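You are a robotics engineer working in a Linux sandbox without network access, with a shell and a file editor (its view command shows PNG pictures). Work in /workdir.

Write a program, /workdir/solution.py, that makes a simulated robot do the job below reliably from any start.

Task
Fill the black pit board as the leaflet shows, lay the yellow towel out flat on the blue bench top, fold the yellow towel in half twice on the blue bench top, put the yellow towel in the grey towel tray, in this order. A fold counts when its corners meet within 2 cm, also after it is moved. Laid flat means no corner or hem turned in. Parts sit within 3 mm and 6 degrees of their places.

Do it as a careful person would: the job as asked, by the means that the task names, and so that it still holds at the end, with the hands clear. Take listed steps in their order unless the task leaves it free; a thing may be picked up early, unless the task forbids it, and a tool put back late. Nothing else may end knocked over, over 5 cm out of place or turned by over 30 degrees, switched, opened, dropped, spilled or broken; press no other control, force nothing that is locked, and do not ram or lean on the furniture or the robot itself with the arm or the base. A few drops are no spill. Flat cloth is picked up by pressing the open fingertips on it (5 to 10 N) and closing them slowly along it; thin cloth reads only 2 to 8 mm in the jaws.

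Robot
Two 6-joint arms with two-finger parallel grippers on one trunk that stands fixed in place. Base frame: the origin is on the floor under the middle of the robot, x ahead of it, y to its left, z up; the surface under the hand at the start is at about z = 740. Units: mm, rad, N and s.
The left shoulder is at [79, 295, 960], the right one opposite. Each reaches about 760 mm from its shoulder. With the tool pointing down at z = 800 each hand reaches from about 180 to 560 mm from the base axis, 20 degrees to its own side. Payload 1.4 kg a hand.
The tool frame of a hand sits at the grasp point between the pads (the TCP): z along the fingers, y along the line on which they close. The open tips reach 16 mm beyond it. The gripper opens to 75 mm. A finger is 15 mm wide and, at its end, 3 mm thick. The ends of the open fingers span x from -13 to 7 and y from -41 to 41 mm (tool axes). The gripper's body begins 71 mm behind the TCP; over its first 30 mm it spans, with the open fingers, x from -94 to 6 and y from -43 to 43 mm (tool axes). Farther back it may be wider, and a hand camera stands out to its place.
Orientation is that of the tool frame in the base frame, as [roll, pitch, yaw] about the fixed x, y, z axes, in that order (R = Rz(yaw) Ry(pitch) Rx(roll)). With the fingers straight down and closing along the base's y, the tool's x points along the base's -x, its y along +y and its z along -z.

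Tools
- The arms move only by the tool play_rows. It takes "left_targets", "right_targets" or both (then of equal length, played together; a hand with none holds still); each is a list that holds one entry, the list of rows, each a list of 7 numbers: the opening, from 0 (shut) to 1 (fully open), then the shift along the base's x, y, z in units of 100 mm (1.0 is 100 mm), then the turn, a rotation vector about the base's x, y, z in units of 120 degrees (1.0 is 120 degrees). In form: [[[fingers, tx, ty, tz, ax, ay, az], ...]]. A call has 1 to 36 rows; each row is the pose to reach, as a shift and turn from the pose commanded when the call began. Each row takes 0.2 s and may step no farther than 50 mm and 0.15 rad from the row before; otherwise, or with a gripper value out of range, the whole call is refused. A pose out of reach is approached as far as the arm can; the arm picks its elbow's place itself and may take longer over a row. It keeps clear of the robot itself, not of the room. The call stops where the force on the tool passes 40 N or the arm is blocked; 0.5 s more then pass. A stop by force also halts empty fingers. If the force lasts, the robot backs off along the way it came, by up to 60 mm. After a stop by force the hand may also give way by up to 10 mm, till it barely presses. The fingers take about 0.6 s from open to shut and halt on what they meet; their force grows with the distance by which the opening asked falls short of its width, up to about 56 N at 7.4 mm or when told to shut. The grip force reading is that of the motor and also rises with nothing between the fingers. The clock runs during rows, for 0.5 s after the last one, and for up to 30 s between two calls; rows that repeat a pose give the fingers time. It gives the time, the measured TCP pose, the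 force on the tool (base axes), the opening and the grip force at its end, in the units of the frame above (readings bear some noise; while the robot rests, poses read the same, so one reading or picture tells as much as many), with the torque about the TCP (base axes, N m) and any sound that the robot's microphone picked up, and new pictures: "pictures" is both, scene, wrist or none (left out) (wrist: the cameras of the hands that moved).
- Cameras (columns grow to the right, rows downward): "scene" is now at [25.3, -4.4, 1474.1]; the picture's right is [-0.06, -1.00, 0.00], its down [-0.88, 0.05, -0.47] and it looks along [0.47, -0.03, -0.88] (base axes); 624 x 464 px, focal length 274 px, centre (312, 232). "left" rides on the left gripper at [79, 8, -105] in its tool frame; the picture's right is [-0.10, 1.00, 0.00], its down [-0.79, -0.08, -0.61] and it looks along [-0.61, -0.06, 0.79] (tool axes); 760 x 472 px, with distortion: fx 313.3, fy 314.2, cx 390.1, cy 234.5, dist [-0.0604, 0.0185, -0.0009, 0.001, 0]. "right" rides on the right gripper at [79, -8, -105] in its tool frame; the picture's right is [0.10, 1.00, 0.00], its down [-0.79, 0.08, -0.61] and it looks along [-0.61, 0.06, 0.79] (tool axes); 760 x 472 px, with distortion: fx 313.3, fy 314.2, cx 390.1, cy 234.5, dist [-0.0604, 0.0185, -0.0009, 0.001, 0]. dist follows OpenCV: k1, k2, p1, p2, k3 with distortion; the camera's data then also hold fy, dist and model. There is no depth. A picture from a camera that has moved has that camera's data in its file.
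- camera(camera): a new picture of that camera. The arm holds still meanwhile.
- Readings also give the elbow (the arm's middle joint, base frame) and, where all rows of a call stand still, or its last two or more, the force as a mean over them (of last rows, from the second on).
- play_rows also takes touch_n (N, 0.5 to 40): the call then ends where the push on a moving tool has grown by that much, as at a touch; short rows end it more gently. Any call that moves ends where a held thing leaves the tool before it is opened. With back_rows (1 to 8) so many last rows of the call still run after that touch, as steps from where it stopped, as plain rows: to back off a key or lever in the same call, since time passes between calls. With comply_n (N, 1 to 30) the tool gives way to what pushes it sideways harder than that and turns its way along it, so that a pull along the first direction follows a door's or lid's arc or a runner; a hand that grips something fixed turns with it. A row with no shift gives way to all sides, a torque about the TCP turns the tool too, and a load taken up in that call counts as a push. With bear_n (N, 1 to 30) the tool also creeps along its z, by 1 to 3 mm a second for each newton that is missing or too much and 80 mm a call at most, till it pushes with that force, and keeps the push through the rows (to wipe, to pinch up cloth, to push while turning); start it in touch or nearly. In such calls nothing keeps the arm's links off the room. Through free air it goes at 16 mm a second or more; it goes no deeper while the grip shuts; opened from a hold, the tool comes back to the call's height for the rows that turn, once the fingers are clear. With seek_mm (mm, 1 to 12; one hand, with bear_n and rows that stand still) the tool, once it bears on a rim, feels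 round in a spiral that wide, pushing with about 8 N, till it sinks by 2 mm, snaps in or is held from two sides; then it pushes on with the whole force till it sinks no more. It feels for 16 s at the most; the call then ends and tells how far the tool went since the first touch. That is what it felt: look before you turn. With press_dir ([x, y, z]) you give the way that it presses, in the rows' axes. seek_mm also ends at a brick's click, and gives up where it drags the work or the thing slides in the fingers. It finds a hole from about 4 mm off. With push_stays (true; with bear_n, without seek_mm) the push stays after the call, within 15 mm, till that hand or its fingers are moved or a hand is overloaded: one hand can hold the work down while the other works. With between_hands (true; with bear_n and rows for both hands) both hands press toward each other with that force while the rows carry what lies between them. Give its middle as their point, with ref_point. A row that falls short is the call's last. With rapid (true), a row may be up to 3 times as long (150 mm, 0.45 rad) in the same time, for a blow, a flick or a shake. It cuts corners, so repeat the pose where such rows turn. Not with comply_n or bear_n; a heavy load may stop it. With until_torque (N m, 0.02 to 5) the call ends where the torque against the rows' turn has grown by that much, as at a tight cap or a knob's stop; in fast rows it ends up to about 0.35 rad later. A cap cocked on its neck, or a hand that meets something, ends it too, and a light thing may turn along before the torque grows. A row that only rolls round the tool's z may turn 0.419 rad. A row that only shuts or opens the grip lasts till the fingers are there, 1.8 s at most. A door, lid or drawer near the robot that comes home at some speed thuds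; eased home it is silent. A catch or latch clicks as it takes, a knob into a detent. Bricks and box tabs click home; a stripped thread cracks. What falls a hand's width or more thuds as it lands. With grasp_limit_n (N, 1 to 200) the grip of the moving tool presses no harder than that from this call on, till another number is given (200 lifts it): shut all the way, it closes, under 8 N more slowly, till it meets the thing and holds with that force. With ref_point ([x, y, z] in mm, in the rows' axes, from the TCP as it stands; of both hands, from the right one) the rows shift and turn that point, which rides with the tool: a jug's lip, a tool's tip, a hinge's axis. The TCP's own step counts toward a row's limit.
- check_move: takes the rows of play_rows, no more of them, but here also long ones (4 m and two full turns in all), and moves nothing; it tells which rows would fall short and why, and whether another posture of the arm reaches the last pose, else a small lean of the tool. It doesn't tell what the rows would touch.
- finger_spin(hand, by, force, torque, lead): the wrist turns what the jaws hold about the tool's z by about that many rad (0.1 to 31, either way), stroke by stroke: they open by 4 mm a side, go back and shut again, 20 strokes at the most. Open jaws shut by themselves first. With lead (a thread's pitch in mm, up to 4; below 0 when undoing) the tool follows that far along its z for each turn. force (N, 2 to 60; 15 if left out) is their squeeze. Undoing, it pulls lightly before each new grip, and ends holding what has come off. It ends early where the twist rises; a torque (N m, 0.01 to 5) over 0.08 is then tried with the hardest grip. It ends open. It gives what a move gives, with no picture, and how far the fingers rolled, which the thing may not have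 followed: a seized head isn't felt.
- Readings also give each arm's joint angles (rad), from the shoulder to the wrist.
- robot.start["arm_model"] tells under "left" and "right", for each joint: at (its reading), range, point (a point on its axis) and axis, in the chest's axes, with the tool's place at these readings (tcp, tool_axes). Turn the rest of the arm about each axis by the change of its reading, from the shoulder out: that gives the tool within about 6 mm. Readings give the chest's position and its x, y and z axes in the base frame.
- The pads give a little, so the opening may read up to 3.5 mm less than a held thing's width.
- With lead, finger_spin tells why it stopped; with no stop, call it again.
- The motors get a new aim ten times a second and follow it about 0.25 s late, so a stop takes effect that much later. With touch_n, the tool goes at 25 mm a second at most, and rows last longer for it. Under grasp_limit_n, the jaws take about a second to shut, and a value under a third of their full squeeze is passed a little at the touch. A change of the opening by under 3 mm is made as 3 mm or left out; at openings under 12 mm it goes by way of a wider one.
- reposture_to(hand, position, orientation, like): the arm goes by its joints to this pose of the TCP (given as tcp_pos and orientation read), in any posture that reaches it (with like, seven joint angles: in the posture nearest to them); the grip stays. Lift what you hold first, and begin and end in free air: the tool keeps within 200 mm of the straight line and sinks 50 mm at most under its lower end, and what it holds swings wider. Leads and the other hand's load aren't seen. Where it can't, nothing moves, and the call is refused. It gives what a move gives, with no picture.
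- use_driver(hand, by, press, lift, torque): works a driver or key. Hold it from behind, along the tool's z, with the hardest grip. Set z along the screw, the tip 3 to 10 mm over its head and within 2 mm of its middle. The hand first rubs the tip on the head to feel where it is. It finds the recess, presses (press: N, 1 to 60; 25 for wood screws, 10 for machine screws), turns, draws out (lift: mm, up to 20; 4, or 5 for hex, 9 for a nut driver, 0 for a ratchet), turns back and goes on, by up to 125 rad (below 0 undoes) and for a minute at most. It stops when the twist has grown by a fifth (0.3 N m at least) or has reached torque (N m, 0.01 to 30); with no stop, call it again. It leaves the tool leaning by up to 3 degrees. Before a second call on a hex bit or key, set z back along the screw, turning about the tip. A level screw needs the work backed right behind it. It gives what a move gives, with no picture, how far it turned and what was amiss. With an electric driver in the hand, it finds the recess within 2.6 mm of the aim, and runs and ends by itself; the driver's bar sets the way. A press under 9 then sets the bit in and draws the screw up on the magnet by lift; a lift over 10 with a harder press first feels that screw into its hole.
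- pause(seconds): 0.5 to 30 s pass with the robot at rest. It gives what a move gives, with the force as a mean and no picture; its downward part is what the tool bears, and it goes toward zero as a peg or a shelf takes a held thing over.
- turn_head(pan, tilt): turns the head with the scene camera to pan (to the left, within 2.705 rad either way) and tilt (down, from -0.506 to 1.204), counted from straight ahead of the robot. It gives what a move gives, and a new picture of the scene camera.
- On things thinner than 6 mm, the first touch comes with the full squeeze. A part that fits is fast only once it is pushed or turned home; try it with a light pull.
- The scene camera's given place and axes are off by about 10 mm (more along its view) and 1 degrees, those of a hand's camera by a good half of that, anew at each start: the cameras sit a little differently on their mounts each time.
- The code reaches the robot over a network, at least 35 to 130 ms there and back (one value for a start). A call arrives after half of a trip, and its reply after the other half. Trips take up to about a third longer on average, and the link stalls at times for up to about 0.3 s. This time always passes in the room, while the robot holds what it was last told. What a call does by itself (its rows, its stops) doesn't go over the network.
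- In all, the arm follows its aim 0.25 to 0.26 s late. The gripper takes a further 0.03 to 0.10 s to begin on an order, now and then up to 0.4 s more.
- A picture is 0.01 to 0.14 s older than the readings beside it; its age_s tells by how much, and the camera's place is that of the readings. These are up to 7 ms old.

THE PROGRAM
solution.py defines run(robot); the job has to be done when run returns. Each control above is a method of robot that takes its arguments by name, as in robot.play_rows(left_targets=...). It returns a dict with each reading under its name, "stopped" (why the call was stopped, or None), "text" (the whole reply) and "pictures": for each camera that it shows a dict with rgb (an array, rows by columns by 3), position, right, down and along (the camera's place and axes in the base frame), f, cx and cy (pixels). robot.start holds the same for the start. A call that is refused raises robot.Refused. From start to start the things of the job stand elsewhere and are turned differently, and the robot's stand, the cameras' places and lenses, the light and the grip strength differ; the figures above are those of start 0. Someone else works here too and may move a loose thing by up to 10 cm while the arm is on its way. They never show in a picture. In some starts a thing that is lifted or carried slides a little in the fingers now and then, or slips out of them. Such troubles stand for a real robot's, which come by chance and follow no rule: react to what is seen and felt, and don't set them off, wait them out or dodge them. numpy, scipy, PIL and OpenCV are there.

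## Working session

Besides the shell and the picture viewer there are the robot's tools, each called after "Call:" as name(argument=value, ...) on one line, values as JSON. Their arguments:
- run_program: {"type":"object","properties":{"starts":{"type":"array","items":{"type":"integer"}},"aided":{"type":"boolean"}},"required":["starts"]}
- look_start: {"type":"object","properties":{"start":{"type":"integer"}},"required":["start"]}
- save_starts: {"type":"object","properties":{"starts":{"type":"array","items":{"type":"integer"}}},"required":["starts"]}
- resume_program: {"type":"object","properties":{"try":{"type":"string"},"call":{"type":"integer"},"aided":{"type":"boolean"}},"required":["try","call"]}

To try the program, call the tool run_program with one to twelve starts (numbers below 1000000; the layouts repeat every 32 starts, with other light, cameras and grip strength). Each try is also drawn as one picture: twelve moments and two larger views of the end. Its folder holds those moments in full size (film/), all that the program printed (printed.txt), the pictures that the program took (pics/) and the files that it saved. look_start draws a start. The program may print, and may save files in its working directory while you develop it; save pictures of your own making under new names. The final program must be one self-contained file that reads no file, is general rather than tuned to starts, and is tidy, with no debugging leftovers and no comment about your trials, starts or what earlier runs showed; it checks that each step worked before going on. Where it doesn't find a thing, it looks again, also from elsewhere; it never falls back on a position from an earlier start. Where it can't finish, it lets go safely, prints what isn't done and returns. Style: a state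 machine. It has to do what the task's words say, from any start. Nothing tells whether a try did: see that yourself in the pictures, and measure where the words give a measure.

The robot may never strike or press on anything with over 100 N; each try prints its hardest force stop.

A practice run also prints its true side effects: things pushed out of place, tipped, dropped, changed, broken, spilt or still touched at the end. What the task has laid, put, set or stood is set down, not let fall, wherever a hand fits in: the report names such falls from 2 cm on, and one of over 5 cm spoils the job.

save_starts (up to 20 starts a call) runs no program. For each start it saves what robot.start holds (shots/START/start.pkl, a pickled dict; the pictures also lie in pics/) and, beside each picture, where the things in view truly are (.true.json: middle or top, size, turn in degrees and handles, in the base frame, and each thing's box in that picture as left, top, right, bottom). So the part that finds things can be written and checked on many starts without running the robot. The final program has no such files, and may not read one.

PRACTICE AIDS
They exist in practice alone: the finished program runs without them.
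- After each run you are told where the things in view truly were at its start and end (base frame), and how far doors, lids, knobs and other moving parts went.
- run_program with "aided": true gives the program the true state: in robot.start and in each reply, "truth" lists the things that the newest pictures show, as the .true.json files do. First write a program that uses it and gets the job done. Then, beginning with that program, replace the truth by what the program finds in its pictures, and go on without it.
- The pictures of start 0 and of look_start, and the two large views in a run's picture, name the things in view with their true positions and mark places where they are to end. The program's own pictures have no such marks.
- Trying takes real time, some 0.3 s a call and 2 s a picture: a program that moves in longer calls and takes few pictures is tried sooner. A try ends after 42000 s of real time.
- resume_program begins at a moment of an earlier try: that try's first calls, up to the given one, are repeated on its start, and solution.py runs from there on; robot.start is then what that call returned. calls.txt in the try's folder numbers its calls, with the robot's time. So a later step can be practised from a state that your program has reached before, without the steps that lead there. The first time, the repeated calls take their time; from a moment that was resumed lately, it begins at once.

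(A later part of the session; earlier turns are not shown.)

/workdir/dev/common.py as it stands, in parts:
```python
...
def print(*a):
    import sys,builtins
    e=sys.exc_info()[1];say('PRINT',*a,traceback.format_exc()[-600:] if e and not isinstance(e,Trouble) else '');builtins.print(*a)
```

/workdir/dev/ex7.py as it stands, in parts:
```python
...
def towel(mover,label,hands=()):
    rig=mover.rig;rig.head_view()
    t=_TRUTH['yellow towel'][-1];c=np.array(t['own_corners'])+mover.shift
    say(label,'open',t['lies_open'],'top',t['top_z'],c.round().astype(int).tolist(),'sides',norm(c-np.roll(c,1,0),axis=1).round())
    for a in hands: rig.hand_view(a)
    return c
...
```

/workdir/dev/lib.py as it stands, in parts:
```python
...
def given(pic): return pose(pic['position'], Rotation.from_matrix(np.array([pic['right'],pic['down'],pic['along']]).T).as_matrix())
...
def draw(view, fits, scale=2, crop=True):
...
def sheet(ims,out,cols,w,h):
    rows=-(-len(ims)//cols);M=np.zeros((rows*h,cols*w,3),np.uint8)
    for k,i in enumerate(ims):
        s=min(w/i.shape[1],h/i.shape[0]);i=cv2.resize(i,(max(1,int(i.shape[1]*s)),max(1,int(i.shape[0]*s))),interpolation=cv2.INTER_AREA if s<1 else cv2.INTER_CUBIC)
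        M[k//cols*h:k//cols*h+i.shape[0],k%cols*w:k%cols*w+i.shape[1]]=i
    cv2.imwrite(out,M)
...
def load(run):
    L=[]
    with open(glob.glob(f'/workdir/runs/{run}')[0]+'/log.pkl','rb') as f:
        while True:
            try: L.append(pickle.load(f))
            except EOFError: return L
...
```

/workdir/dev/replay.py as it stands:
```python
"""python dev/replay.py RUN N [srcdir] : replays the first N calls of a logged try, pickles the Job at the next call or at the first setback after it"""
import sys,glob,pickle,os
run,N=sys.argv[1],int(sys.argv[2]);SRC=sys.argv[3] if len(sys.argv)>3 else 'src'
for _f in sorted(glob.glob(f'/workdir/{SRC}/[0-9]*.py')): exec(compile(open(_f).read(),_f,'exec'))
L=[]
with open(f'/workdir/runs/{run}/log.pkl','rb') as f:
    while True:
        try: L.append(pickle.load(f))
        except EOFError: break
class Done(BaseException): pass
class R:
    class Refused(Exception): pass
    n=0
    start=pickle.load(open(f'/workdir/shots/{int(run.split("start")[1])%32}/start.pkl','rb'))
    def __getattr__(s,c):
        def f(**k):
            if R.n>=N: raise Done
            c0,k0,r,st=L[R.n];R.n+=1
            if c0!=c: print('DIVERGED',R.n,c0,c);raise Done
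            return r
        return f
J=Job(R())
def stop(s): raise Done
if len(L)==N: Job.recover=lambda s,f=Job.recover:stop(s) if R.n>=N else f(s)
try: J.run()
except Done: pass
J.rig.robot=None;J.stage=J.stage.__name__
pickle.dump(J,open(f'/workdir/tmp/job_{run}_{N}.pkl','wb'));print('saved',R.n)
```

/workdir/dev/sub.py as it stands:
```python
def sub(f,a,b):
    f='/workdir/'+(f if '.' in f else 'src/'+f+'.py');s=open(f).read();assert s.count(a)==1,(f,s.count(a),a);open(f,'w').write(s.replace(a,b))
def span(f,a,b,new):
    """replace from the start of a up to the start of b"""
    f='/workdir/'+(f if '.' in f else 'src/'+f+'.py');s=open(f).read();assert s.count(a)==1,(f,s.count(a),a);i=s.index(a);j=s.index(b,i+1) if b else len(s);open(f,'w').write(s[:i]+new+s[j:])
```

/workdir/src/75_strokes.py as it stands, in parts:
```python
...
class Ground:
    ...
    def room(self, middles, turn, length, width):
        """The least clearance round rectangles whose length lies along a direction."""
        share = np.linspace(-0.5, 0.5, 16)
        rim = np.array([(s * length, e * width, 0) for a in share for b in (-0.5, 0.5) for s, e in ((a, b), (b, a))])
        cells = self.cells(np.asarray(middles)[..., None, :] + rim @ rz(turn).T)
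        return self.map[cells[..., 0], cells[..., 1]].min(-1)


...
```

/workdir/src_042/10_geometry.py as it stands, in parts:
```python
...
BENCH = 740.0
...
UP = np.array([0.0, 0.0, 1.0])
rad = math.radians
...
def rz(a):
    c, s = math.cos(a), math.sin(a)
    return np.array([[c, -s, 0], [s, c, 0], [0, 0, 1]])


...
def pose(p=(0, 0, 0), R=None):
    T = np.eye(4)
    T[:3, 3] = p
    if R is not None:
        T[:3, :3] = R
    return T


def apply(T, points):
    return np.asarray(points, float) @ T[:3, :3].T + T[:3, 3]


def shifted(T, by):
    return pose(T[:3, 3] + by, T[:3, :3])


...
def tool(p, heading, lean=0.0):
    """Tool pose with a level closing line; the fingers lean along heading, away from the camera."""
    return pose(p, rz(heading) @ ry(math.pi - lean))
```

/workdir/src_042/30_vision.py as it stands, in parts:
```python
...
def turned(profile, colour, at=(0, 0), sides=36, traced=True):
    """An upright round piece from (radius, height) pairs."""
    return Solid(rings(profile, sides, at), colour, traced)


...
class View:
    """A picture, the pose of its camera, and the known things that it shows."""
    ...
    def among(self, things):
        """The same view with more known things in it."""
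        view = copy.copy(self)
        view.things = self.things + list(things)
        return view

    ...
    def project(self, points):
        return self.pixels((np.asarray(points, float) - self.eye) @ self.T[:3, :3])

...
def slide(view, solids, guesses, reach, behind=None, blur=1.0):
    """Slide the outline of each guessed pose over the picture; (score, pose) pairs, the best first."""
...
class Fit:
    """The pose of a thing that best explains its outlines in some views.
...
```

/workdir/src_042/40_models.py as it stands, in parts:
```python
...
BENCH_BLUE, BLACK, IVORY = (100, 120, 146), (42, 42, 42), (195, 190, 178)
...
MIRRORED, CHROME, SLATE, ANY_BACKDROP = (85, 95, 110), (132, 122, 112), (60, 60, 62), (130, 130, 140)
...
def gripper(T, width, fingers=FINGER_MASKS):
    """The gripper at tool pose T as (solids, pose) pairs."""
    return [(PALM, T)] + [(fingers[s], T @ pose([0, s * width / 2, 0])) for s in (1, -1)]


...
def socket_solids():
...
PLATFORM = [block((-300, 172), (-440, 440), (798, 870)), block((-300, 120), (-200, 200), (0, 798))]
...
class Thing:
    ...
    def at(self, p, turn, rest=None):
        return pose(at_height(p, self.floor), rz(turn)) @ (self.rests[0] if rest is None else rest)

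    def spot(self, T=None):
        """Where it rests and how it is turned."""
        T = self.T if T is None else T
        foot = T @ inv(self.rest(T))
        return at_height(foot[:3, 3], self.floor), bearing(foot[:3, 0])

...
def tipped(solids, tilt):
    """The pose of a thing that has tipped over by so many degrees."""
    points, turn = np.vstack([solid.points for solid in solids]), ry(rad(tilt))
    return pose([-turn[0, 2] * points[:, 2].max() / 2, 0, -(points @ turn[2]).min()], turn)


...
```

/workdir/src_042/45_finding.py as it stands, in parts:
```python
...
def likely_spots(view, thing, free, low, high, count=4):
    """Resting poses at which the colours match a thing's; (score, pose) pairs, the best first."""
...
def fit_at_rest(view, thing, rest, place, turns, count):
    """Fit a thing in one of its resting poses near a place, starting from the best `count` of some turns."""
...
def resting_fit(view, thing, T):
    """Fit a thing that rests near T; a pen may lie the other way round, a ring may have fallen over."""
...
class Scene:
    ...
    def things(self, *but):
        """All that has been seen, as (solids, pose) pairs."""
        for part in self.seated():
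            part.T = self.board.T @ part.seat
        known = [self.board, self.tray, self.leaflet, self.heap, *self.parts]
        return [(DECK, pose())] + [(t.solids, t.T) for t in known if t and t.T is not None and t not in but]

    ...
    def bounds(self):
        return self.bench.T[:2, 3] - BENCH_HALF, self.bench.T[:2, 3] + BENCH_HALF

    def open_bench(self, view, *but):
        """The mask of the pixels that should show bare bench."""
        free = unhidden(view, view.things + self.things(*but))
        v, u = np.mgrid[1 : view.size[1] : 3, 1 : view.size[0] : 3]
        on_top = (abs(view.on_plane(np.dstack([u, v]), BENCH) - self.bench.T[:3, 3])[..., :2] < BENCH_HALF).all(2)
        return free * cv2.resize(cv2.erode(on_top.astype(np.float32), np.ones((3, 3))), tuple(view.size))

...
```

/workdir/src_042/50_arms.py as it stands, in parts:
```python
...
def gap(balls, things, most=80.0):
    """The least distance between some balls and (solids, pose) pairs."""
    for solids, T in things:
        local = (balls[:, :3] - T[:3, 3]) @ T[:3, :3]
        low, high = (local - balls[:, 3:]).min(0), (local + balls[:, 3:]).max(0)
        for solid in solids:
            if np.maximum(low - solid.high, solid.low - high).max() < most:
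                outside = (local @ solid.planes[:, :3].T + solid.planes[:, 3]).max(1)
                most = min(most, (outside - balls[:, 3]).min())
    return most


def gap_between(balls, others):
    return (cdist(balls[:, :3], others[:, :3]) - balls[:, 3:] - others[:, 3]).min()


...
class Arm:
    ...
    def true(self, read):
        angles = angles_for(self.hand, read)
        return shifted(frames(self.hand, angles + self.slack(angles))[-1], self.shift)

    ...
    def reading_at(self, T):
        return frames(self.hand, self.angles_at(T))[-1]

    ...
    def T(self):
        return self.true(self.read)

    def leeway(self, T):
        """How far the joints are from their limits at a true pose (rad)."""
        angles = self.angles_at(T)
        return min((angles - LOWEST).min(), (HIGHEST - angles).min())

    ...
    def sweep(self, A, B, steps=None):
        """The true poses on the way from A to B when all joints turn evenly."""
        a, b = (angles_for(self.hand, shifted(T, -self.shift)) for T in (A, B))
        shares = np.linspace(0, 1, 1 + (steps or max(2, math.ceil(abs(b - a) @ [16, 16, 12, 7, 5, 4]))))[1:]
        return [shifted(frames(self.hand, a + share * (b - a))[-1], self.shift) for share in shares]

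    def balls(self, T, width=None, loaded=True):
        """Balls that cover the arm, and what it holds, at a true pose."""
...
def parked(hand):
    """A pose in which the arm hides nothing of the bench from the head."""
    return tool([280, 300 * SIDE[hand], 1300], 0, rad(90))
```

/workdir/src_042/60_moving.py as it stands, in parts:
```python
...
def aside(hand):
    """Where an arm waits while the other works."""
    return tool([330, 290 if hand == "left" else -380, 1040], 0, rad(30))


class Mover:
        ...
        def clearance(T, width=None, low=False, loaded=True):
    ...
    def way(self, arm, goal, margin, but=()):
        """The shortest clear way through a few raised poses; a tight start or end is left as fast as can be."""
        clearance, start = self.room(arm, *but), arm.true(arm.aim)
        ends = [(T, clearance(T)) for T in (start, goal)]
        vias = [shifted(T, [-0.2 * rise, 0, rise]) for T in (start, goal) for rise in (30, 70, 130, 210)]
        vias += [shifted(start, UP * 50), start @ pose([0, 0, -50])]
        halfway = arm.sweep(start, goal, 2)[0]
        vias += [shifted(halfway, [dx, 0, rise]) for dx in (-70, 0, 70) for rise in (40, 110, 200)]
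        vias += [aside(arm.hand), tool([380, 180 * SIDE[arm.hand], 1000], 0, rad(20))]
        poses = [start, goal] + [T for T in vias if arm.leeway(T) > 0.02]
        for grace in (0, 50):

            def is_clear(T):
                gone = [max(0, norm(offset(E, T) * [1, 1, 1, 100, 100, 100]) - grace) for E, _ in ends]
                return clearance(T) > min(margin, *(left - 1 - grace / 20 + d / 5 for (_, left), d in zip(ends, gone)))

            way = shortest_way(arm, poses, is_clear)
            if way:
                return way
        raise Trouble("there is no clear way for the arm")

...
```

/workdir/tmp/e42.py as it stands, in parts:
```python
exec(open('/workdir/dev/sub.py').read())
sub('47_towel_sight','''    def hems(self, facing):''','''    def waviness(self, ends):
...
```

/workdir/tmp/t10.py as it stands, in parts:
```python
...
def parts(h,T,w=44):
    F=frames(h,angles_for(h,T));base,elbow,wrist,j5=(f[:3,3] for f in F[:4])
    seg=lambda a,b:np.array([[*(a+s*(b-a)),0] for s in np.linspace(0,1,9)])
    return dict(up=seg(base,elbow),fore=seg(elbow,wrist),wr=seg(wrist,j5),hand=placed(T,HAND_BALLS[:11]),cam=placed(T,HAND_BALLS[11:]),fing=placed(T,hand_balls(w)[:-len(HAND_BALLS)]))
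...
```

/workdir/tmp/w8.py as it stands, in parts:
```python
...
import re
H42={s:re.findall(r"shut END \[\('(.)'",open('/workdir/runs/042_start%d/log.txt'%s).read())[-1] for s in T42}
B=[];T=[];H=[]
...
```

```bash
cd /workdir; OMP_NUM_THREADS=1 timeout 560 python dev/replay.py 042_start482 178; cat tmp/r497.txt; cat src/30_vision.py
```

```text
Traceback (most recent call last):
  File "/workdir/dev/replay.py", line 6, in <module>
    with open(f'/workdir/runs/{run}/log.pkl','rb') as f:
         ~~~~^^^^^^^^^^^^^^^^^^^^^^^^^^^^^^^^^^^^^
FileNotFoundError: [Errno 2] No such file or directory: '/workdir/runs/<function run at 0x7fbb2a617920>/log.pkl'
# ---------------------------------------------------------------- pictures and outline fitting


def tone(rgb):
    """Brightness and two colour ratios on a log scale, so that contrasts outlast the light."""
    log = np.log(np.asarray(rgb, np.float32) + 10)
    return np.stack([0.6 * log.mean(-1), log[..., 0] - log[..., 1], log[..., 2] - log[..., 1]], -1)


class Solid:
    """A convex piece of a thing. With no colour it only hides what lies behind it; a shiny one has vague rims."""

    def __init__(self, points, colour=None, traced=True, shiny=False):
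        points = np.array(points, float)
        hull = ConvexHull(points)
        self.points = points[hull.vertices]
        self.planes = np.unique(hull.equations.round(5), axis=0)
        self.low, self.high = self.points.min(0), self.points.max(0)
        self.centre = (self.low + self.high) / 2
        self.radius = norm(self.points - self.centre, axis=1).max()
        self.tone = np.full(3, np.nan) if colour is None else tone(colour)
        self.traced, self.shiny = traced and colour is not None, shiny

    def depth(self, origin, rays):
        """How far each unit ray runs till it meets the piece."""
        depth = np.full(len(rays), np.inf)
        middle = self.centre - origin
        near = np.flatnonzero(middle @ middle - (rays @ middle) ** 2 < self.radius**2)
        if len(near):
            slope = rays[near] @ self.planes[:, :3].T
            reach = -(self.planes[:, :3] @ origin + self.planes[:, 3]) / np.where(slope == 0, 1e-12, slope)
            enter = np.where(slope < 0, reach, -np.inf).max(1)
            leave = np.where(slope >= 0, reach, np.inf).min(1)
            depth[near] = np.where((enter < leave) & (leave > 0), enter, np.inf)
        return depth


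def rings(profile, sides, at=(0, 0), turn=0.0):
    a = turn + np.arange(sides) * 2 * math.pi / sides
    return np.vstack([np.c_[at[0] + r * np.cos(a), at[1] + r * np.sin(a), np.full(sides, z)] for r, z in profile])


def turned(profile, colour, at=(0, 0), sides=36, traced=True):
    """An upright round piece from (radius, height) pairs."""
    return Solid(rings(profile, sides, at), colour, traced)


def block(xs, ys, zs, colour=None, traced=True):
    return Solid(list(itertools.product(xs, ys, zs)), colour, traced)


def moved(solid, T):
    result = copy.copy(solid)
    result.points, result.centre = apply(T, solid.points), apply(T, solid.centre)
    result.low, result.high = result.points.min(0), result.points.max(0)
    result.planes = solid.planes @ inv(T)
    return result


def first_hit(things, origin, rays):
    """Distance to, identity of and tone of what each ray meets among (solids, pose) pairs."""
    depth = np.full(len(rays), np.inf)
    which = np.zeros(len(rays), np.int64)
    tones = np.full((len(rays), 3), np.nan)
    for solids, T in things:
        start, along = (origin - T[:3, 3]) @ T[:3, :3], rays @ T[:3, :3]
        for solid in solids:
            d = solid.depth(start, along)
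            nearer = d < depth
            depth[nearer], which[nearer], tones[nearer] = d[nearer], id(solid), solid.tone
    return depth, which, tones


class View:
    """A picture, the pose of its camera, and the known things that it shows."""

    def __init__(self, picture, T, things=()):
        self.rgb = picture["rgb"].astype(np.float32)
        self.tones = tone(cv2.GaussianBlur(self.rgb, (0, 0), 0.7))
        self.size = np.array(self.rgb.shape[1::-1])
        self.focal = np.array([picture["f"], picture.get("fy", picture["f"])])
        self.centre = np.array([picture["cx"], picture["cy"]]) - 0.5
        self.dist = np.array(picture.get("dist", np.zeros(5)), float)
        self.T = T
        self.things = list(things)

    @property
    def eye(self):
        return self.T[:3, 3]

    def among(self, things):
        """The same view with more known things in it."""
        view = copy.copy(self)
        view.things = self.things + list(things)
        return view

    def pixels(self, local):
        """Pixels of points given in the camera's axes."""
        xy = local[..., :2] / np.maximum(local[..., 2:], 1e-3)
        x, y = xy[..., 0], xy[..., 1]
        r2 = np.minimum(x * x + y * y, 3.0)
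        k1, k2, p1, p2, k3 = self.dist
        bend = 1 + r2 * (k1 + r2 * (k2 + r2 * k3))
        u = x * bend + 2 * p1 * x * y + p2 * (r2 + 2 * x * x)
        v = y * bend + 2 * p2 * x * y + p1 * (r2 + 2 * y * y)
        return np.stack([u, v], -1) * self.focal + self.centre

    def project(self, points):
        return self.pixels((np.asarray(points, float) - self.eye) @ self.T[:3, :3])

    def rays(self, uv):
        flat = ((np.asarray(uv, float) - self.centre) / self.focal).reshape(-1, 1, 2)
        xy = cv2.undistortPoints(flat, np.eye(3), self.dist).reshape(-1, 2)
        return (unit(np.c_[xy, np.ones(len(xy))]) @ self.T[:3, :3].T).reshape(np.shape(uv)[:-1] + (3,))

    def on_plane(self, uv, z):
        rays = self.rays(uv)
        return self.eye + rays * (z - self.eye[2]) / np.minimum(rays[..., 2:], -1e-3)

    def shows(self, uv, rim=3):
        return ((uv > rim) & (uv < self.size - 1 - rim)).all(-1)

    def sample(self, image, uv):
        return cv2.remap(image, uv.astype(np.float32), None, cv2.INTER_LINEAR, borderMode=cv2.BORDER_REPLICATE)


class Outline:
    """Points on the visible rims of a thing, with their normals and the contrast expected there."""

    def __init__(self, view, solids, T, spacing=3.5, behind=None, clear=2.0):
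        to_camera = inv(view.T) @ T
        points, outward, owner = [np.zeros((0, 3))], [np.zeros((0, 2))], [np.zeros(0, np.int64)]
        for solid in solids:
            local = apply(to_camera, solid.points)
            if not solid.traced or local[:, 2].min() < 8:
                continue
            flat = local[:, :2] / local[:, 2:] * view.focal[0]
            ring = cv2.convexHull(flat.astype(np.float32), returnPoints=False).ravel()
            ring = np.r_[ring, ring[0]]
            steps = np.diff(flat[ring], axis=0)
            run = np.r_[0, np.cumsum(norm(steps, axis=1))]
            s = np.arange(spacing / 2, run[-1], max(spacing, run[-1] / 300))
            k = np.searchsorted(run, s, "right") - 1
            share = ((s - run[k]) / (run[k + 1] - run[k]))[:, None]
            points.append(solid.points[ring[k]] * (1 - share) + solid.points[ring[k + 1]] * share)
            outward.append(unit(steps[k])[:, ::-1] * [1, -1])
            owner.append(np.full(len(s), id(solid)))
        points, outward, owner = np.vstack(points), np.vstack(outward), np.concatenate(owner)
        local = apply(to_camera, points)
        shown = view.shows(view.pixels(local), 5)
        points, outward, owner, local = points[shown], outward[shown], owner[shown], local[shown]
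        aside = np.c_[outward, np.zeros(len(local))] * local[:, 2:] / view.focal[0]
        rays = unit(np.vstack([local - aside, local + aside, local + clear * aside])) @ view.T[:3, :3].T
        depth, which, tones = first_hit(view.things + [(solids, T)], view.eye, rays)
        if behind is not None:
            tones[np.isinf(depth)] = tone(behind)
        inner, outer, beyond = tones.reshape(3, -1, 3)
        good = (which[: len(owner)] == owner) & (norm(inner - outer, axis=1) > 0.1) & ~np.isnan(beyond[:, 0])
        good &= depth.reshape(3, -1)[1] > norm(local, axis=1) - 6
        self.points, self.owner, self.contrast = points[good], owner[good], (inner - outer)[good]
        self.uv = view.pixels(local[good])
        along = view.pixels((local + aside[:, [1, 0, 2]] * [1, -1, 0])[good]) - self.uv
        self.normal = unit(along)[:, ::-1] * [-1, 1]
        self.shiny = np.isin(self.owner, [id(solid) for solid in solids if solid.shiny])
        self.contrast[self.shiny & (abs(self.contrast[:, 0]) < 0.35), 0] = 0
        self.vagueness = np.where(self.shiny, np.maximum(1.5, 1.1 * view.focal[0] / local[good, 2]), 1.0)

    def search(self, view, reach):
        """For each point, how far along its normal the expected contrast lies, and how clear it is."""
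        if not len(self.uv):
            return np.zeros(0), np.zeros(0)
        s = np.arange(-reach - 3, reach + 3.01, 0.5)
        line = self.uv[:, None] + s[:, None] * self.normal[:, None]
        size = norm(self.contrast, axis=1) + 1e-6
        profile = np.einsum("nsc,nc->ns", view.sample(view.tones, line), self.contrast / size[:, None])
        drop = (profile[:, :-6] - profile[:, 6:]) / (np.minimum(size, 0.7) / self.vagueness).clip(0.1)[:, None]
        peak = (drop[:, 3:-3] >= drop[:, 2:-4]) & (drop[:, 3:-3] > drop[:, 4:-2])
        strength = np.tanh(2.5 * drop[:, 3:-3]) * peak
        best = (strength * np.exp(-0.5 * (s[6:-6] / reach) ** 2)).argmax(1)
        found, clarity = s[6:-6][best], strength[np.arange(len(best)), best]
        fine = np.arange(-3, 3.01, 0.5)
        for _ in range(2):
            rgb = view.sample(view.rgb, self.uv[:, None] + (found[:, None] + fine)[..., None] * self.normal[:, None])
            slope = np.einsum("nsc,nc->ns", -np.diff(rgb, axis=1), unit(rgb[:, 2] - rgb[:, -3]))
            weight = np.maximum(slope, 0) ** 2 * np.exp(-0.5 * ((fine[1:] - 0.25) / 2) ** 2) + 1e-9
            found = found + ~self.shiny * (weight @ (fine[1:] - 0.25)) / weight.sum(1)
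        return found, np.where(clarity > 0.3, clarity, 0)


def slopes(view, blur):
    """Half-size maps of the tones' slopes along columns and rows, with their size evened out."""
    small = cv2.GaussianBlur(cv2.pyrDown(view.tones), (0, 0), 0.7)
    both = np.dstack([cv2.Sobel(small, -1, 1, 0), cv2.Sobel(small, -1, 0, 1)]) / 8
    both /= norm(both, axis=2, keepdims=True) + 0.04
    return cv2.GaussianBlur(both, (0, 0), blur)


def slide(view, solids, guesses, reach, behind=None, blur=1.0):
    """Slide the outline of each guessed pose over the picture; (score, pose) pairs, the best first."""
    r = int(reach / 2) + 1
    padded = np.pad(slopes(view, blur), ((r, r), (r, r), (0, 0)))
    grid = np.mgrid[-r : r + 1, -r : r + 1]
    fade = 1 - 0.15 * (grid**2).sum(0) / r**2
    results = []
    for T in guesses:
        outline = Outline(view, solids, T, 3.0, behind)
        if len(outline.uv) < 12:
            continue
        score = np.zeros((2 * r + 1, 2 * r + 1), np.float32)
        wanted = -(outline.normal[:, :, None] * unit(outline.contrast)[:, None]).reshape(-1, 6).astype(np.float32)
        picks = np.unique(np.linspace(0, len(wanted) - 1, 220).astype(int))
        for (u, v), w in zip((outline.uv[picks] / 2).round().astype(int), wanted[picks]):
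            score += padded[v : v + 2 * r + 1, u : u + 2 * r + 1] @ w
        v, u = np.unravel_index((score * fade).argmax(), score.shape)
        middle = apply(T, outline.points.mean(0))
        before, after = unit(middle - view.eye), view.rays(view.project(middle) + 2.0 * np.array([u - r, v - r]))
        swing = pose(view.eye) @ pose(R=rotm(np.cross(before, after))) @ pose(-view.eye)
        results.append((score[v, u] * fade[v, u] / (len(picks) + 10), swing @ T))
    return sorted(results, key=lambda result: -result[0])


class Fit:
    """The pose of a thing that best explains its outlines in some views.

    The prior is a pose and the spread, in its own axes, of three shifts (mm) and turns (degrees).
    """

    def __init__(self, views, solids, T, spread, prior=None, reaches=(8, 5, 3, 2, 2), behind=None):
        prior = T if prior is None else prior
        stiffness = np.diag(1 / (np.array(spread) * [1, 1, 1, rad(1), rad(1), rad(1)]) ** 2)
        self.T, self.share, self.count, self.cov, self.edges = T, 0.0, 0, inv(stiffness), []
        for reach in reaches:
            self.edges = []
            for view in views:
                outline = Outline(view, solids, self.T, behind=behind)
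                found, clarity = outline.search(view, reach)
                self.edges.append((view, outline, outline.uv + found[:, None] * outline.normal, clarity))
            clarity = np.concatenate([edge[3] for edge in self.edges])
            if (clarity > 0).sum() < 8:
                self.share = 0.0
                return
            for _ in range(3):
                miss = self.misses(self.T)
                steps = np.diag([0.01, 0.01, 0.01, 1e-4, 1e-4, 1e-4])
                J = np.array([(self.misses(nudged(self.T, d)) - miss) / d.sum() for d in steps]).T
                weight = clarity / (1 + (miss / (0.3 * reach)) ** 2) ** 2
                information = (J.T * weight) @ J + stiffness
                pull = J.T @ (weight * miss) - stiffness @ offset(self.T, prior)
                self.T = nudged(self.T, -np.linalg.solve(information, pull))
            agree = (abs(self.misses(self.T)) < 1.2) & (clarity > 0)
            self.share, self.count, self.cov = agree.mean(), int(agree.sum()), inv(information)

    def misses(self, T):
        misses = [(v.project(apply(T, o.points)) - uv) * o.normal / o.vagueness[:, None] for v, o, uv, _ in self.edges]
        return np.vstack(misses).sum(1)

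Traceback (most recent call last):
  File "/workdir/dev/replay.py", line 6, in <module>
    with open(f'/workdir/runs/{run}/log.pkl','rb') as f:
         ~~~~^^^^^^^^^^^^^^^^^^^^^^^^^^^^^^^^^^^^^
FileNotFoundError: [Errno 2] No such file or directory: '/workdir/runs/<function run at 0x7f53f546f920>/log.pkl'
```

```bash
cd /workdir; sed -i 's/^run,N=/RUN,N=/; s/runs\/{run}/runs\/{RUN}/; s/int(run.split/int(RUN.split/; s/job_{run}/job_{RUN}/' dev/replay.py; export OMP_NUM_THREADS=1 OPENBLAS_NUM_THREADS=1; time ( timeout 560 python dev/replay.py 042_start482 178 & timeout 560 python dev/replay.py 042_start497 252 ; wait )
```

```text
Setback: there is no clear way for the arm.
saved 252
Setback: the arm was stopped on its way.
Setback: the arm was stopped on its way.
saved 178
real	0m22.665s
user	0m43.448s
sys	0m0.504s
```

```bash
cd /workdir; cat > tmp/d497.py <<'P'
exec(open('/workdir/dev/lib.py').read())
J=pickle.load(open('/workdir/tmp/job_042_start497_252.pkl','rb'))
M,S=J.mover,J.scene;arm=J.arms['left'];part=arm.held
print('board',S.board.spot(),'tray',S.tray.spot(),S.bounds(),S.towel.middle)
start=arm.true(arm.aim);cl=M.room(arm)
print('start',start[:3,3],cl(start),arm.leeway(start),arm.angles)
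b=arm.balls(start)
for t in [S.board,S.tray,S.leaflet,S.heap,*S.parts]:
    if t is not part and t.T is not None: print(t.name,round(gap(b,[(t.solids,t.T)]),1))
print('floor',(b[:,2]-b[:,3]).min()-BENCH,'plat',gap(b,[(PLATFORM,pose())]),gap(arm.balls(arm.reading_at(start),None,False),[(PLATFORM,pose())]),'mate',gap_between(b,J.arms['right'].balls(J.arms['right'].T)))
vias = [shifted(start, [-0.2 * rise, 0, rise]) for rise in (30, 70, 130, 210)]+[shifted(start, UP * 50), start @ pose([0, 0, -50]),aside('left'),tool([380, 180, 1000], 0, rad(20)),parked('left')]
for V in vias: print(V[:3,3].round(),round(arm.leeway(V),2),[round(cl(T)) for T in arm.sweep(start,V)])
P
python tmp/d497.py
```

```text
board (array([506.12, 108.45, 740.  ]), 0.04999374799270913) tray (array([ 502.16, -388.17,  740.  ]), -1.7632005691082053) (array([ 197.2 , -769.91]), array([897.2 , 530.09])) [ 468.67 -145.93  740.  ]
start [321.09 -76.36 842.19] 27.568142963024833 0.580178904298522 [-0.63  0.74  2.02 -0.39  0.95 -1.25]
pit board 45.5
tray 80.0
leaflet 80.0
towel 27.6
red wheel nut 42.1
red wheel nut 71.4
blue wheel nut 80.0
blue wheel nut 80.0
socket 52.7
valve tool 80.0
pressure tester 80.0
floor 64.64556708607279 plat 67.46709573824234 54.08773748926359 mate 293.2842872578228
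[315. -76. 872.] 0.59 [10, 20, 30]
[307. -76. 912.] 0.59 [12, 23, 35, 47, 58, 70]
[295. -76. 972.] 0.61 [12, 24, 36, 48, 60, 72, 75, 75, 75, 75, 75]
[ 279.  -76. 1052.] 0.63 [12, 24, 37, 49, 62, 74, 75, 75, 75, 75, 75, 75, 75, 75, 75, 75, 75]
[321. -76. 892.] 0.58 [12, 25, 37, 50]
[330. -32. 864.] 0.51 [8, 13, 17, 22, 26, 30, 42]
[ 330.  290. 1040.] 0.54 [10, 18, 17, 19, 21, 24, 26, 31, 36, 34, 37, 39, 42, 45, 47, 51, 60, 70, 75, 75, 75, 75, 75, 75, 75, 75, 75, 75, 75, 75, 75, 75, 75, 75, 75, 75, 75, 75, 75, 75, 75, 75, 75, 75, 75, 75, 75, 75]
[ 380.  180. 1000.] 0.51 [9, 15, 15, 17, 13, 14, 17, 16, 22, 26, 23, 19, 16, 17, 22, 30, 39, 48, 58, 67, 75, 75, 75, 75, 75, 75, 75, 75, 75, 75, 75, 75, 75, 75, 75, 75, 75, 75]
[ 280.  300. 1300.] 0.7 [11, 22, 31, 38, 46, 54, 62, 70, 75, 75, 75, 75, 75, 75, 75, 75, 75, 75, 75, 75, 75, 75, 75, 75, 75, 75, 75, 75, 75, 75, 75, 75, 75, 75, 75, 75, 75, 75, 75, 75, 75, 75, 75, 75, 75, 75, 75, 75, 75, 75, 75, 75, 75, 75, 75, 75, 75]
```

```bash
cd /workdir; cat > tmp/e1.py <<'P'
exec(open('/workdir/dev/sub.py').read())
sub('50_arms','''                outside = (local @ solid.planes[:, :3].T + solid.planes[:, 3]).max(1)
                most = min(most, (outside - balls[:, 3]).min())''','''                beyond = [local @ solid.planes[:, :3].T + solid.planes[:, 3], local - solid.high, solid.low - local]
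                most = min(most, (np.hstack(beyond).max(1) - balls[:, 3]).min())''')
sub('60_moving','''        for grace in (0, 50):
''','''        for grace, least in ((0, margin), (50, margin), (50, margin / (1 + min(self.misses, 3)))):
''')
sub('60_moving','''                return clearance(T) > min(margin, *(left''','''                return clearance(T) > min(least, *(left''')
P
python tmp/e1.py; python tmp/d497.py | tail -9 | cut -c1-120; cat > tmp/d482.py <<'P'
exec(open('/workdir/dev/lib.py').read())
J=pickle.load(open('/workdir/tmp/job_042_start482_178.pkl','rb'))
M,S=J.mover,J.scene;part=S.parts[4];print(part.name,part.T,[p.seat is not None for p in S.parts],S.board.spot())
L=load('042_start482');ims=[]
def view_of(n):
    c,k,r,st=L[n-1];h=k['camera'];pic=r['pictures'][h]
    if h=='scene': return View(pic,given(pic)@J.rig.head_error)
    return View(pic,st[h]['T']@st[h]['mount'],gripper(st[h]['T'],st[h]['width']))
part.T,part.floor=None,BENCH
for n in (177,179,183,191):
    v=view_of(n);free=S.open_bench(v,part)
    sp=likely_spots(v,part,free,*S.bounds(),6);print(n,[(round(s,2),T[:2,3].round()) for s,T in sp])
    f=resting_fit(v.among(S.things(part)),part,part.at([378,301],0));print('   direct',f.share,f.count,f.T[:3,3].round(),f.T[2,2].round(1))
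    uv=v.project([378,301,765]).astype(int);r=60 if n!=177 else 30
    ims.append(v.rgb[max(0,uv[1]-r):uv[1]+r,max(0,uv[0]-r):uv[0]+r,::-1].astype(np.uint8));ims.append(draw(v,[f],4))
sheet(ims,'tmp/a.png',4,330,330)
P
python tmp/d482.py
```

```text
[315. -76. 872.] 0.59 [33, 39, 48]
[307. -76. 912.] 0.59 [34, 42, 52, 63, 75, 75]
[295. -76. 972.] 0.61 [34, 42, 53, 64, 74, 75, 75, 75, 75, 75, 75]
[ 279.  -76. 1052.] 0.63 [34, 42, 54, 65, 75, 75, 75, 75, 75, 75, 75, 75, 75, 75, 75, 75, 75]
[321. -76. 892.] 0.58 [33, 43, 54, 67]
[330. -32. 864.] 0.51 [32, 32, 35, 37, 41, 42, 46]
[ 330.  290. 1040.] 0.54 [32, 29, 34, 37, 39, 37, 38, 34, 36, 34, 37, 39, 42, 45, 47, 51, 60, 70, 75, 75, 75, 75, 75, 75
[ 380.  180. 1000.] 0.51 [30, 29, 30, 30, 31, 32, 31, 31, 26, 26, 23, 19, 16, 17, 22, 30, 39, 48, 58, 67, 75, 75, 75, 75
[ 280.  300. 1300.] 0.7 [33, 38, 44, 47, 50, 54, 62, 70, 75, 75, 75, 75, 75, 75, 75, 75, 75, 75, 75, 75, 75, 75, 75, 75,
socket None [True, True, True, True, False, False, False, False] (array([487.55, 112.19, 740.  ]), -1.2336664648946363)
177 [(np.float32(0.32), array([383., 305.]))]
   direct 0.5 10 [376. 299. 740.] 1.0
179 [(np.float32(0.49), array([395., 281.])), (np.float32(0.38), array([359., 278.])), (np.float32(0.26), array([350., 314.]))]
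   direct 0.32653061224489793 16 [368. 301. 740.] 1.0
183 [(np.float32(0.4), array([383., 290.])), (np.float32(0.34), array([464., -85.])), (np.float32(0.32), array([509., -55.])), (np.float32(0.31), array([815., 494.])), (np.float32(0.3), array([ 839., -553.])), (np.float32(0.26), array([ 839., -442.]))]
   direct 0.19672131147540983 12 [373. 297. 740.] 1.0
191 [(np.float32(0.52), array([809., 146.])), (np.float32(0.5), array([368., 374.])), (np.float32(0.41), array([824., 113.])), (np.float32(0.4), array([374., 422.])), (np.float32(0.38), array([362., 323.])), (np.float32(0.37), array([350., 284.]))]
   direct 0.2 5 [382. 276. 740.] 1.0
```

View /workdir/tmp/a.png

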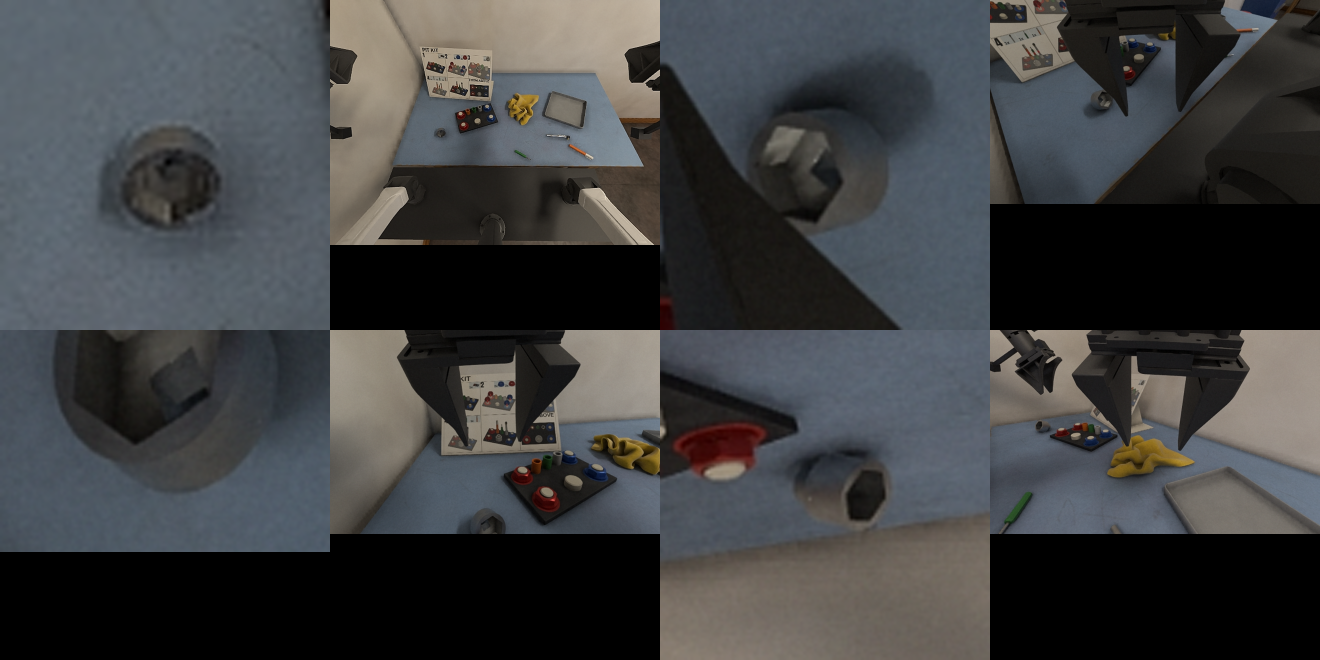

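```bash
cd /workdir; ls runs/042_start482 | head; grep -rn -i "socket" runs/042_start482/*.txt runs/042_start482/*.json 2>/dev/null | grep -v log.txt | cut -c1-400 | head; cat >> tmp/d482.py <<'P'
ims=[]
for n in (177,179,183,191):
    v=view_of(n).among(S.things(part))
    for tilt in (90,121):
      for nm,sol in (('rest',socket_solids()),('both',socket_solids()[:2]+[turned([(25,0),(25,27)],MIRRORED)]+socket_solids()[3:]),('grey',socket_solids()[:2]+[turned([(25,0),(25,27)],(100,100,100))]+socket_solids()[3:])):
        part.solids=sol
        f=fit_at_rest(v,part,tipped(sol,tilt),np.array([378,301,740.]),np.radians(range(0,360,20)),3)
        print(n,tilt,nm,round(f.share,2),f.count,f.T[:3,3].round(),f.T[:3,2].round(2))
        if tilt==121: ims.append(draw(v,[f],4) if f.edges else np.zeros((9,9,3),np.uint8))
sheet(ims,'tmp/a.png',6,220,220)
P
python tmp/d482.py | tail -24
```

```text
calls.txt
film
film.png
log.pkl
log.txt
pics
printed.txt
solution.py
runs/042_start482/printed.txt:4:Not done: the socket is not on the board; the valve tool is not on the board; the paint marker is not on the board; the pressure tester is not on the board; the towel is not folded twice; the towel is not in the tray, or the tray is not back in its place.
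177 90 rest 0.43 9 [366. 285. 765.] [0.66 0.75 0.  ]
177 90 both 0.48 14 [355. 297. 765.] [0.95 0.31 0.  ]
177 90 grey 0.52 16 [355. 297. 765.] [0.96 0.29 0.  ]
177 121 rest 0.44 12 [366. 288. 775.] [ 0.42  0.75 -0.51]
177 121 both 0.61 11 [391. 317. 775.] [-0.67 -0.54 -0.51]
177 121 grey 0.56 10 [391. 317. 775.] [-0.66 -0.54 -0.51]
179 90 rest 0.37 15 [374. 268. 765.] [-0.11  0.99  0.  ]
179 90 both 0.35 24 [384. 314. 765.] [-0.76 -0.65  0.  ]
179 90 grey 0.34 23 [384. 314. 765.] [-0.76 -0.65  0.  ]
179 121 rest 0.54 7 [391. 306. 775.] [-0.65 -0.56 -0.52]
179 121 both 0.38 21 [388. 290. 776.] [-0.7   0.49 -0.51]
179 121 grey 0.38 21 [385. 287. 776.] [-0.53  0.67 -0.51]
183 90 rest 0.25 12 [357. 297. 765.] [ 0.95  0.32 -0.  ]
183 90 both 0.49 30 [386. 294. 765.] [-0.86  0.52  0.  ]
183 90 grey 0.48 30 [386. 293. 765.] [-0.84  0.54 -0.  ]
183 121 rest 0.22 16 [366. 300. 775.] [ 0.57  0.64 -0.51]
183 121 both 0.42 25 [392. 317. 776.] [-0.76 -0.39 -0.51]
183 121 grey 0.36 21 [392. 317. 776.] [-0.77 -0.38 -0.51]
191 90 rest 0.38 9 [349. 311. 765.] [ 0.92 -0.38  0.  ]
191 90 both 0.54 26 [357. 283. 765.] [ 0.72 -0.7  -0.  ]
191 90 grey 0.49 24 [356. 287. 764.] [ 0.78 -0.63  0.  ]
191 121 rest 0.43 19 [355. 280. 775.] [ 0.79  0.34 -0.51]
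191 121 both 0.49 31 [358. 262. 775.] [ 0.58  0.63 -0.52]
191 121 grey 0.49 30 [358. 262. 775.] [ 0.59  0.62 -0.51]
```

```bash
cd /workdir; cat > tmp/d482b.py <<'P'
exec(open('/workdir/tmp/d482.py').read().split('for n in (177')[0])
sol=socket_solids()[:2]+[turned([(25,0),(25,27)],(100,100,100))]+socket_solids()[3:]
V=[view_of(n).among(S.things(part)) for n in (177,179,183,191)]
res=[]
for tilt in (90,100,110,121):
  for a in range(0,360,15):
    G=pose([378,301,740],rz(rad(a)))@tipped(sol,tilt)
    sc=[(slide(v,sol,[G],24,BENCH_BLUE) or [(0,G)])[0] for v in V]
    res.append((sum(s for s,_ in sc),tilt,a,sc))
res.sort(key=lambda r:-r[0])
for r in res[:6]: print(round(r[0],2),r[1:3],[round(float(s),2) for s,_ in r[3]])
def crop(v,f):
    uv=v.project([378,301,765]);r=60 if v.size[0]==760 else 25;s=400/(2*r)
    A=np.array([[s,0,200-s*uv[0]],[0,s,200-s*uv[1]]]);im=cv2.warpAffine(v.rgb[...,::-1].astype(np.uint8),A,(400,400),flags=cv2.INTER_CUBIC);im=cv2.convertScaleAbs(im,alpha=1.6)
    for _,o,p,cl in f.edges:
        pr=v.project(apply(f.T,o.points));ok=(abs(((pr-p)*o.normal).sum(1))<1.2)&(cl>0)
        for q,k in zip(pr@A[:,:2].T+A[:,2],ok): cv2.circle(im,tuple(q.round().astype(int).tolist()),2,(0,255,0) if k else (255,0,255),-1)
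    return im
ims=[]
for v,(s,T) in zip(V,res[0][3]):
    f=Fit([v],sol,T,[8,8,8,8,8,20],reaches=(6,4,3,2),behind=BENCH_BLUE);print(round(f.share,2),f.count,f.T[:3,3].round(),f.T[:3,2].round(2));ims.append(crop(v,f))
sheet(ims,'tmp/a.png',4,400,400)
P
python tmp/d482b.py
```

```text
socket None [True, True, True, True, False, False, False, False] (array([487.55, 112.19, 740.  ]), -1.2336664648946363)
0.81 (100, 150) [0.2, 0.19, 0.28, 0.14]
0.76 (110, 150) [0.18, 0.2, 0.26, 0.13]
0.75 (110, 135) [0.18, 0.18, 0.23, 0.15]
0.73 (90, 135) [0.2, 0.15, 0.22, 0.16]
0.73 (90, 150) [0.19, 0.15, 0.26, 0.13]
0.73 (100, 135) [0.17, 0.16, 0.24, 0.16]
0.52 11 [390. 295. 768.] [-0.82  0.53 -0.2 ]
0.36 25 [389. 294. 763.] [-0.84  0.52 -0.15]
0.44 28 [390. 295. 765.] [-0.87  0.48 -0.12]
0.37 22 [380. 289. 761.] [-0.77  0.61 -0.19]
```

View /workdir/tmp/a.png

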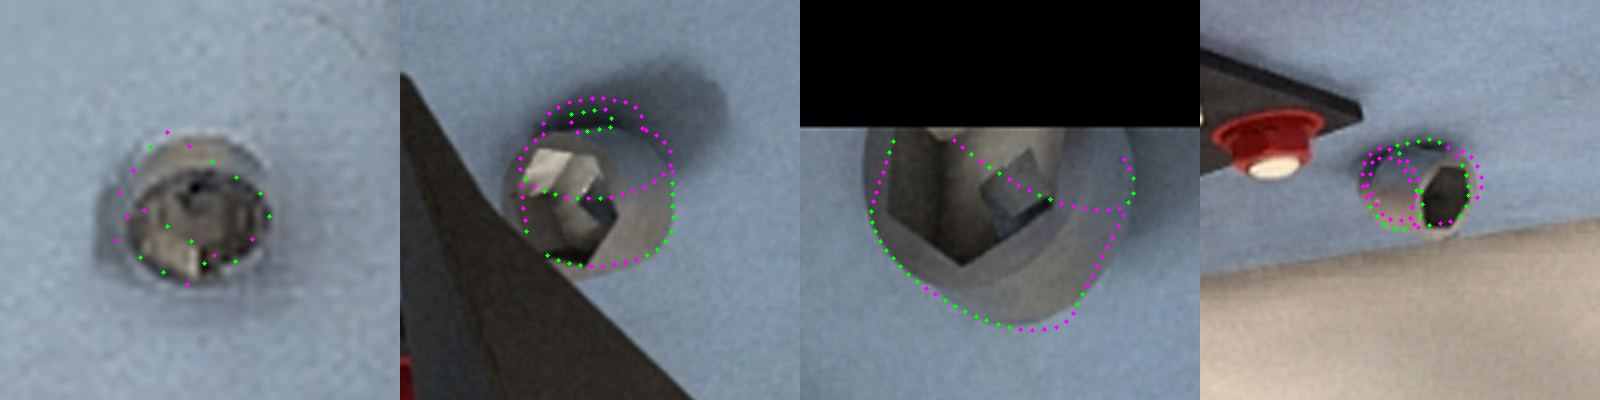

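```bash
cd /workdir; for f in runs/0[2-4][0-9]_start*/log.txt; do awk -v f=$f '/ locate \(/{p=$0} /left the tool|is not in the jaws/{ if(!seen[$3]++){ split(p,a,"\x27"); print f, $3, a[2], substr($0,index($0,$4),70)} }' $f; done | sed 's/runs\///; s/\/log.txt//' | cut -c1-130 | tail -60; ls -d runs/0[2-4][0-9]_start* | sed 's/_start.*//' | uniq -c | tr '\n' ' '
```

```text
039_start401 #486 pressure tester stop: stopped in row 7 (right hand): the held thing left the tool; the
039_start404 #320 pressure tester stop: stopped in row 7 (left hand): the held thing left the tool; the 
039_start404 #340 pressure tester stop: stopped in row 7 (right hand): the held thing left the tool; the
039_start404 #360 pressure tester stop: stopped in row 7 (right hand): the held thing left the tool; the
039_start404 #400 pressure tester stop: stopped in row 7 (right hand): the held thing left the tool; the
039_start409 #337 pressure tester stop: stopped in row 7 (right hand): the held thing left the tool; the
039_start409 #379 pressure tester stop: stopped in row 7 (left hand): the held thing left the tool; the 
039_start411 #477 pressure tester stop: stopped in row 7 (right hand): the held thing left the tool; the
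039_start411 #497 pressure tester stop: stopped in row 7 (right hand): the held thing left the tool; the
040_start419 #254 pressure tester stop: stopped in row 6 (right hand): the held thing left the tool; the
040_start419 #446 pressure tester stop: stopped in row 7 (right hand): the held thing left the tool; the
040_start420 #285 pressure tester stop: stopped in row 2 (right hand): the held thing left the tool; the
040_start420 #470 pressure tester stop: stopped in row 7 (right hand): the held thing left the tool; the
040_start421 #54 red wheel nut pick TROUBLE the red wheel nut is not in the jaws
040_start421 #126 blue wheel nut stop: stopped in row 8 (left hand): the held thing left the tool; the 
040_start421 #544 pressure tester stop: stopped in row 7 (right hand): the held thing left the tool; the
040_start427 #452 pressure tester stop: stopped in row 7 (right hand): the held thing left the tool; the
040_start435 #416 pressure tester stop: stopped in row 7 (right hand): the held thing left the tool; the
040_start436 #133 blue wheel nut stop: stopped in row 1 (left hand): the held thing left the tool; the 
040_start436 #262 blue wheel nut stop: stopped in row 7 (right hand): the held thing left the tool; the
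040_start442 #491 pressure tester stop: stopped in row 7 (right hand): the held thing left the tool; the
041_start453 #583 pressure tester stop: stopped in row 7 (right hand): the held thing left the tool; the
041_start460 #617 pressure tester hand_over TROUBLE the pressure tester is not in the jaws
041_start460 #621 pressure tester stop: stopped in row 10 (right hand): the held thing left the tool; th
041_start460 #754 pressure tester stop: stopped in row 7 (left hand): the held thing left the tool; the 
041_start463 #79 red wheel nut pick TROUBLE the red wheel nut is not in the jaws
041_start463 #206 blue wheel nut stop: stopped in row 9 (left hand): the held thing left the tool; the 
041_start463 #637 pressure tester stop: stopped in row 7 (right hand): the held thing left the tool; the
041_start463 #772 pressure tester stop: stopped in row 7 (right hand): the held thing left the tool; the
041_start464 #362 pressure tester stop: stopped in row 7 (right hand): the held thing left the tool; the
041_start466 #439 pressure tester stop: stopped in row 7 (right hand): the held thing left the tool; the
041_start466 #517 pressure tester stop: stopped in row 7 (right hand): the held thing left the tool; the
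041_start468 #308 pressure tester stop: stopped in row 7 (left hand): the held thing left the tool; the 
041_start468 #390 pressure tester stop: stopped in row 7 (left hand): the held thing left the tool; the 
041_start469 #380 pressure tester stop: stopped in row 7 (right hand): the held thing left the tool; the
041_start471 #126 blue wheel nut stop: stopped in row 7 (left hand): the held thing left the tool; the 
041_start471 #331 pressure tester stop: stopped in row 5 (right hand): the held thing left the tool; the
041_start472 #183 valve tool hand_over TROUBLE the valve tool is not in the jaws
041_start472 #184 valve tool stop: stopped in row 8 (left hand): the held thing left the tool; the 
041_start475 #374 pressure tester stop: stopped in row 7 (right hand): the held thing left the tool; the
041_start475 #561 pressure tester stop: stopped in row 4 (right hand): the held thing left the tool; the
041_start476 #491 pressure tester stop: stopped in row 7 (right hand): the held thing left the tool; the
041_start479 #160 socket stop: stopped in row 6 (left hand): the held thing left the tool; the 
042_start480 #233 paint marker stop: stopped in row 6 (right hand): the held thing left the tool; the
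042_start480 #429 pressure tester stop: stopped in row 7 (left hand): the held thing left the tool; the 
042_start480 #496 pressure tester stop: stopped in row 7 (left hand): the held thing left the tool; the 
042_start482 #116 blue wheel nut stop: stopped in row 4 (left hand): the held thing left the tool; the 
042_start482 #168 socket stop: stopped in row 5 (left hand): the held thing left the tool; the 
042_start485 #394 pressure tester stop: stopped in row 7 (right hand): the held thing left the tool; the
042_start488 #318 pressure tester stop: stopped in row 7 (left hand): the held thing left the tool; the 
042_start491 #456 pressure tester stop: stopped in row 7 (right hand): the held thing left the tool; the
042_start494 #398 pressure tester stop: stopped in row 7 (left hand): the held thing left the tool; the 
042_start494 #418 pressure tester stop: stopped in row 7 (right hand): the held thing left the tool; the
042_start499 #297 pressure tester stop: stopped in row 7 (right hand): the held thing left the tool; the
042_start499 #405 pressure tester stop: stopped in row 7 (right hand): the held thing left the tool; the
042_start502 #400 pressure tester stop: stopped in row 7 (right hand): the held thing left the tool; the
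042_start506 #74 red wheel nut stop: stopped in row 5 (left hand): the held thing left the tool; the 
042_start506 #430 pressure tester stop: stopped in row 7 (right hand): the held thing left the tool; the
042_start507 #213 valve tool stop: stopped in row 7 (left hand): the held thing left the tool; the 
042_start507 #508 pressure tester stop: stopped in row 7 (right hand): the held thing left the tool; the
      1 runs/020       1 runs/021       1 runs/022       1 runs/023       1 runs/024       1 runs/025       1 runs/026       1 runs/027       1 runs/028       1 runs/029       1 runs/030       1 runs/031       1 runs/032       1 runs/033       1 runs/034       4 runs/035      12 runs/036       2 runs/037      12 runs/038      12 runs/039      12 runs/040      12 runs/041      12 runs/042 
```

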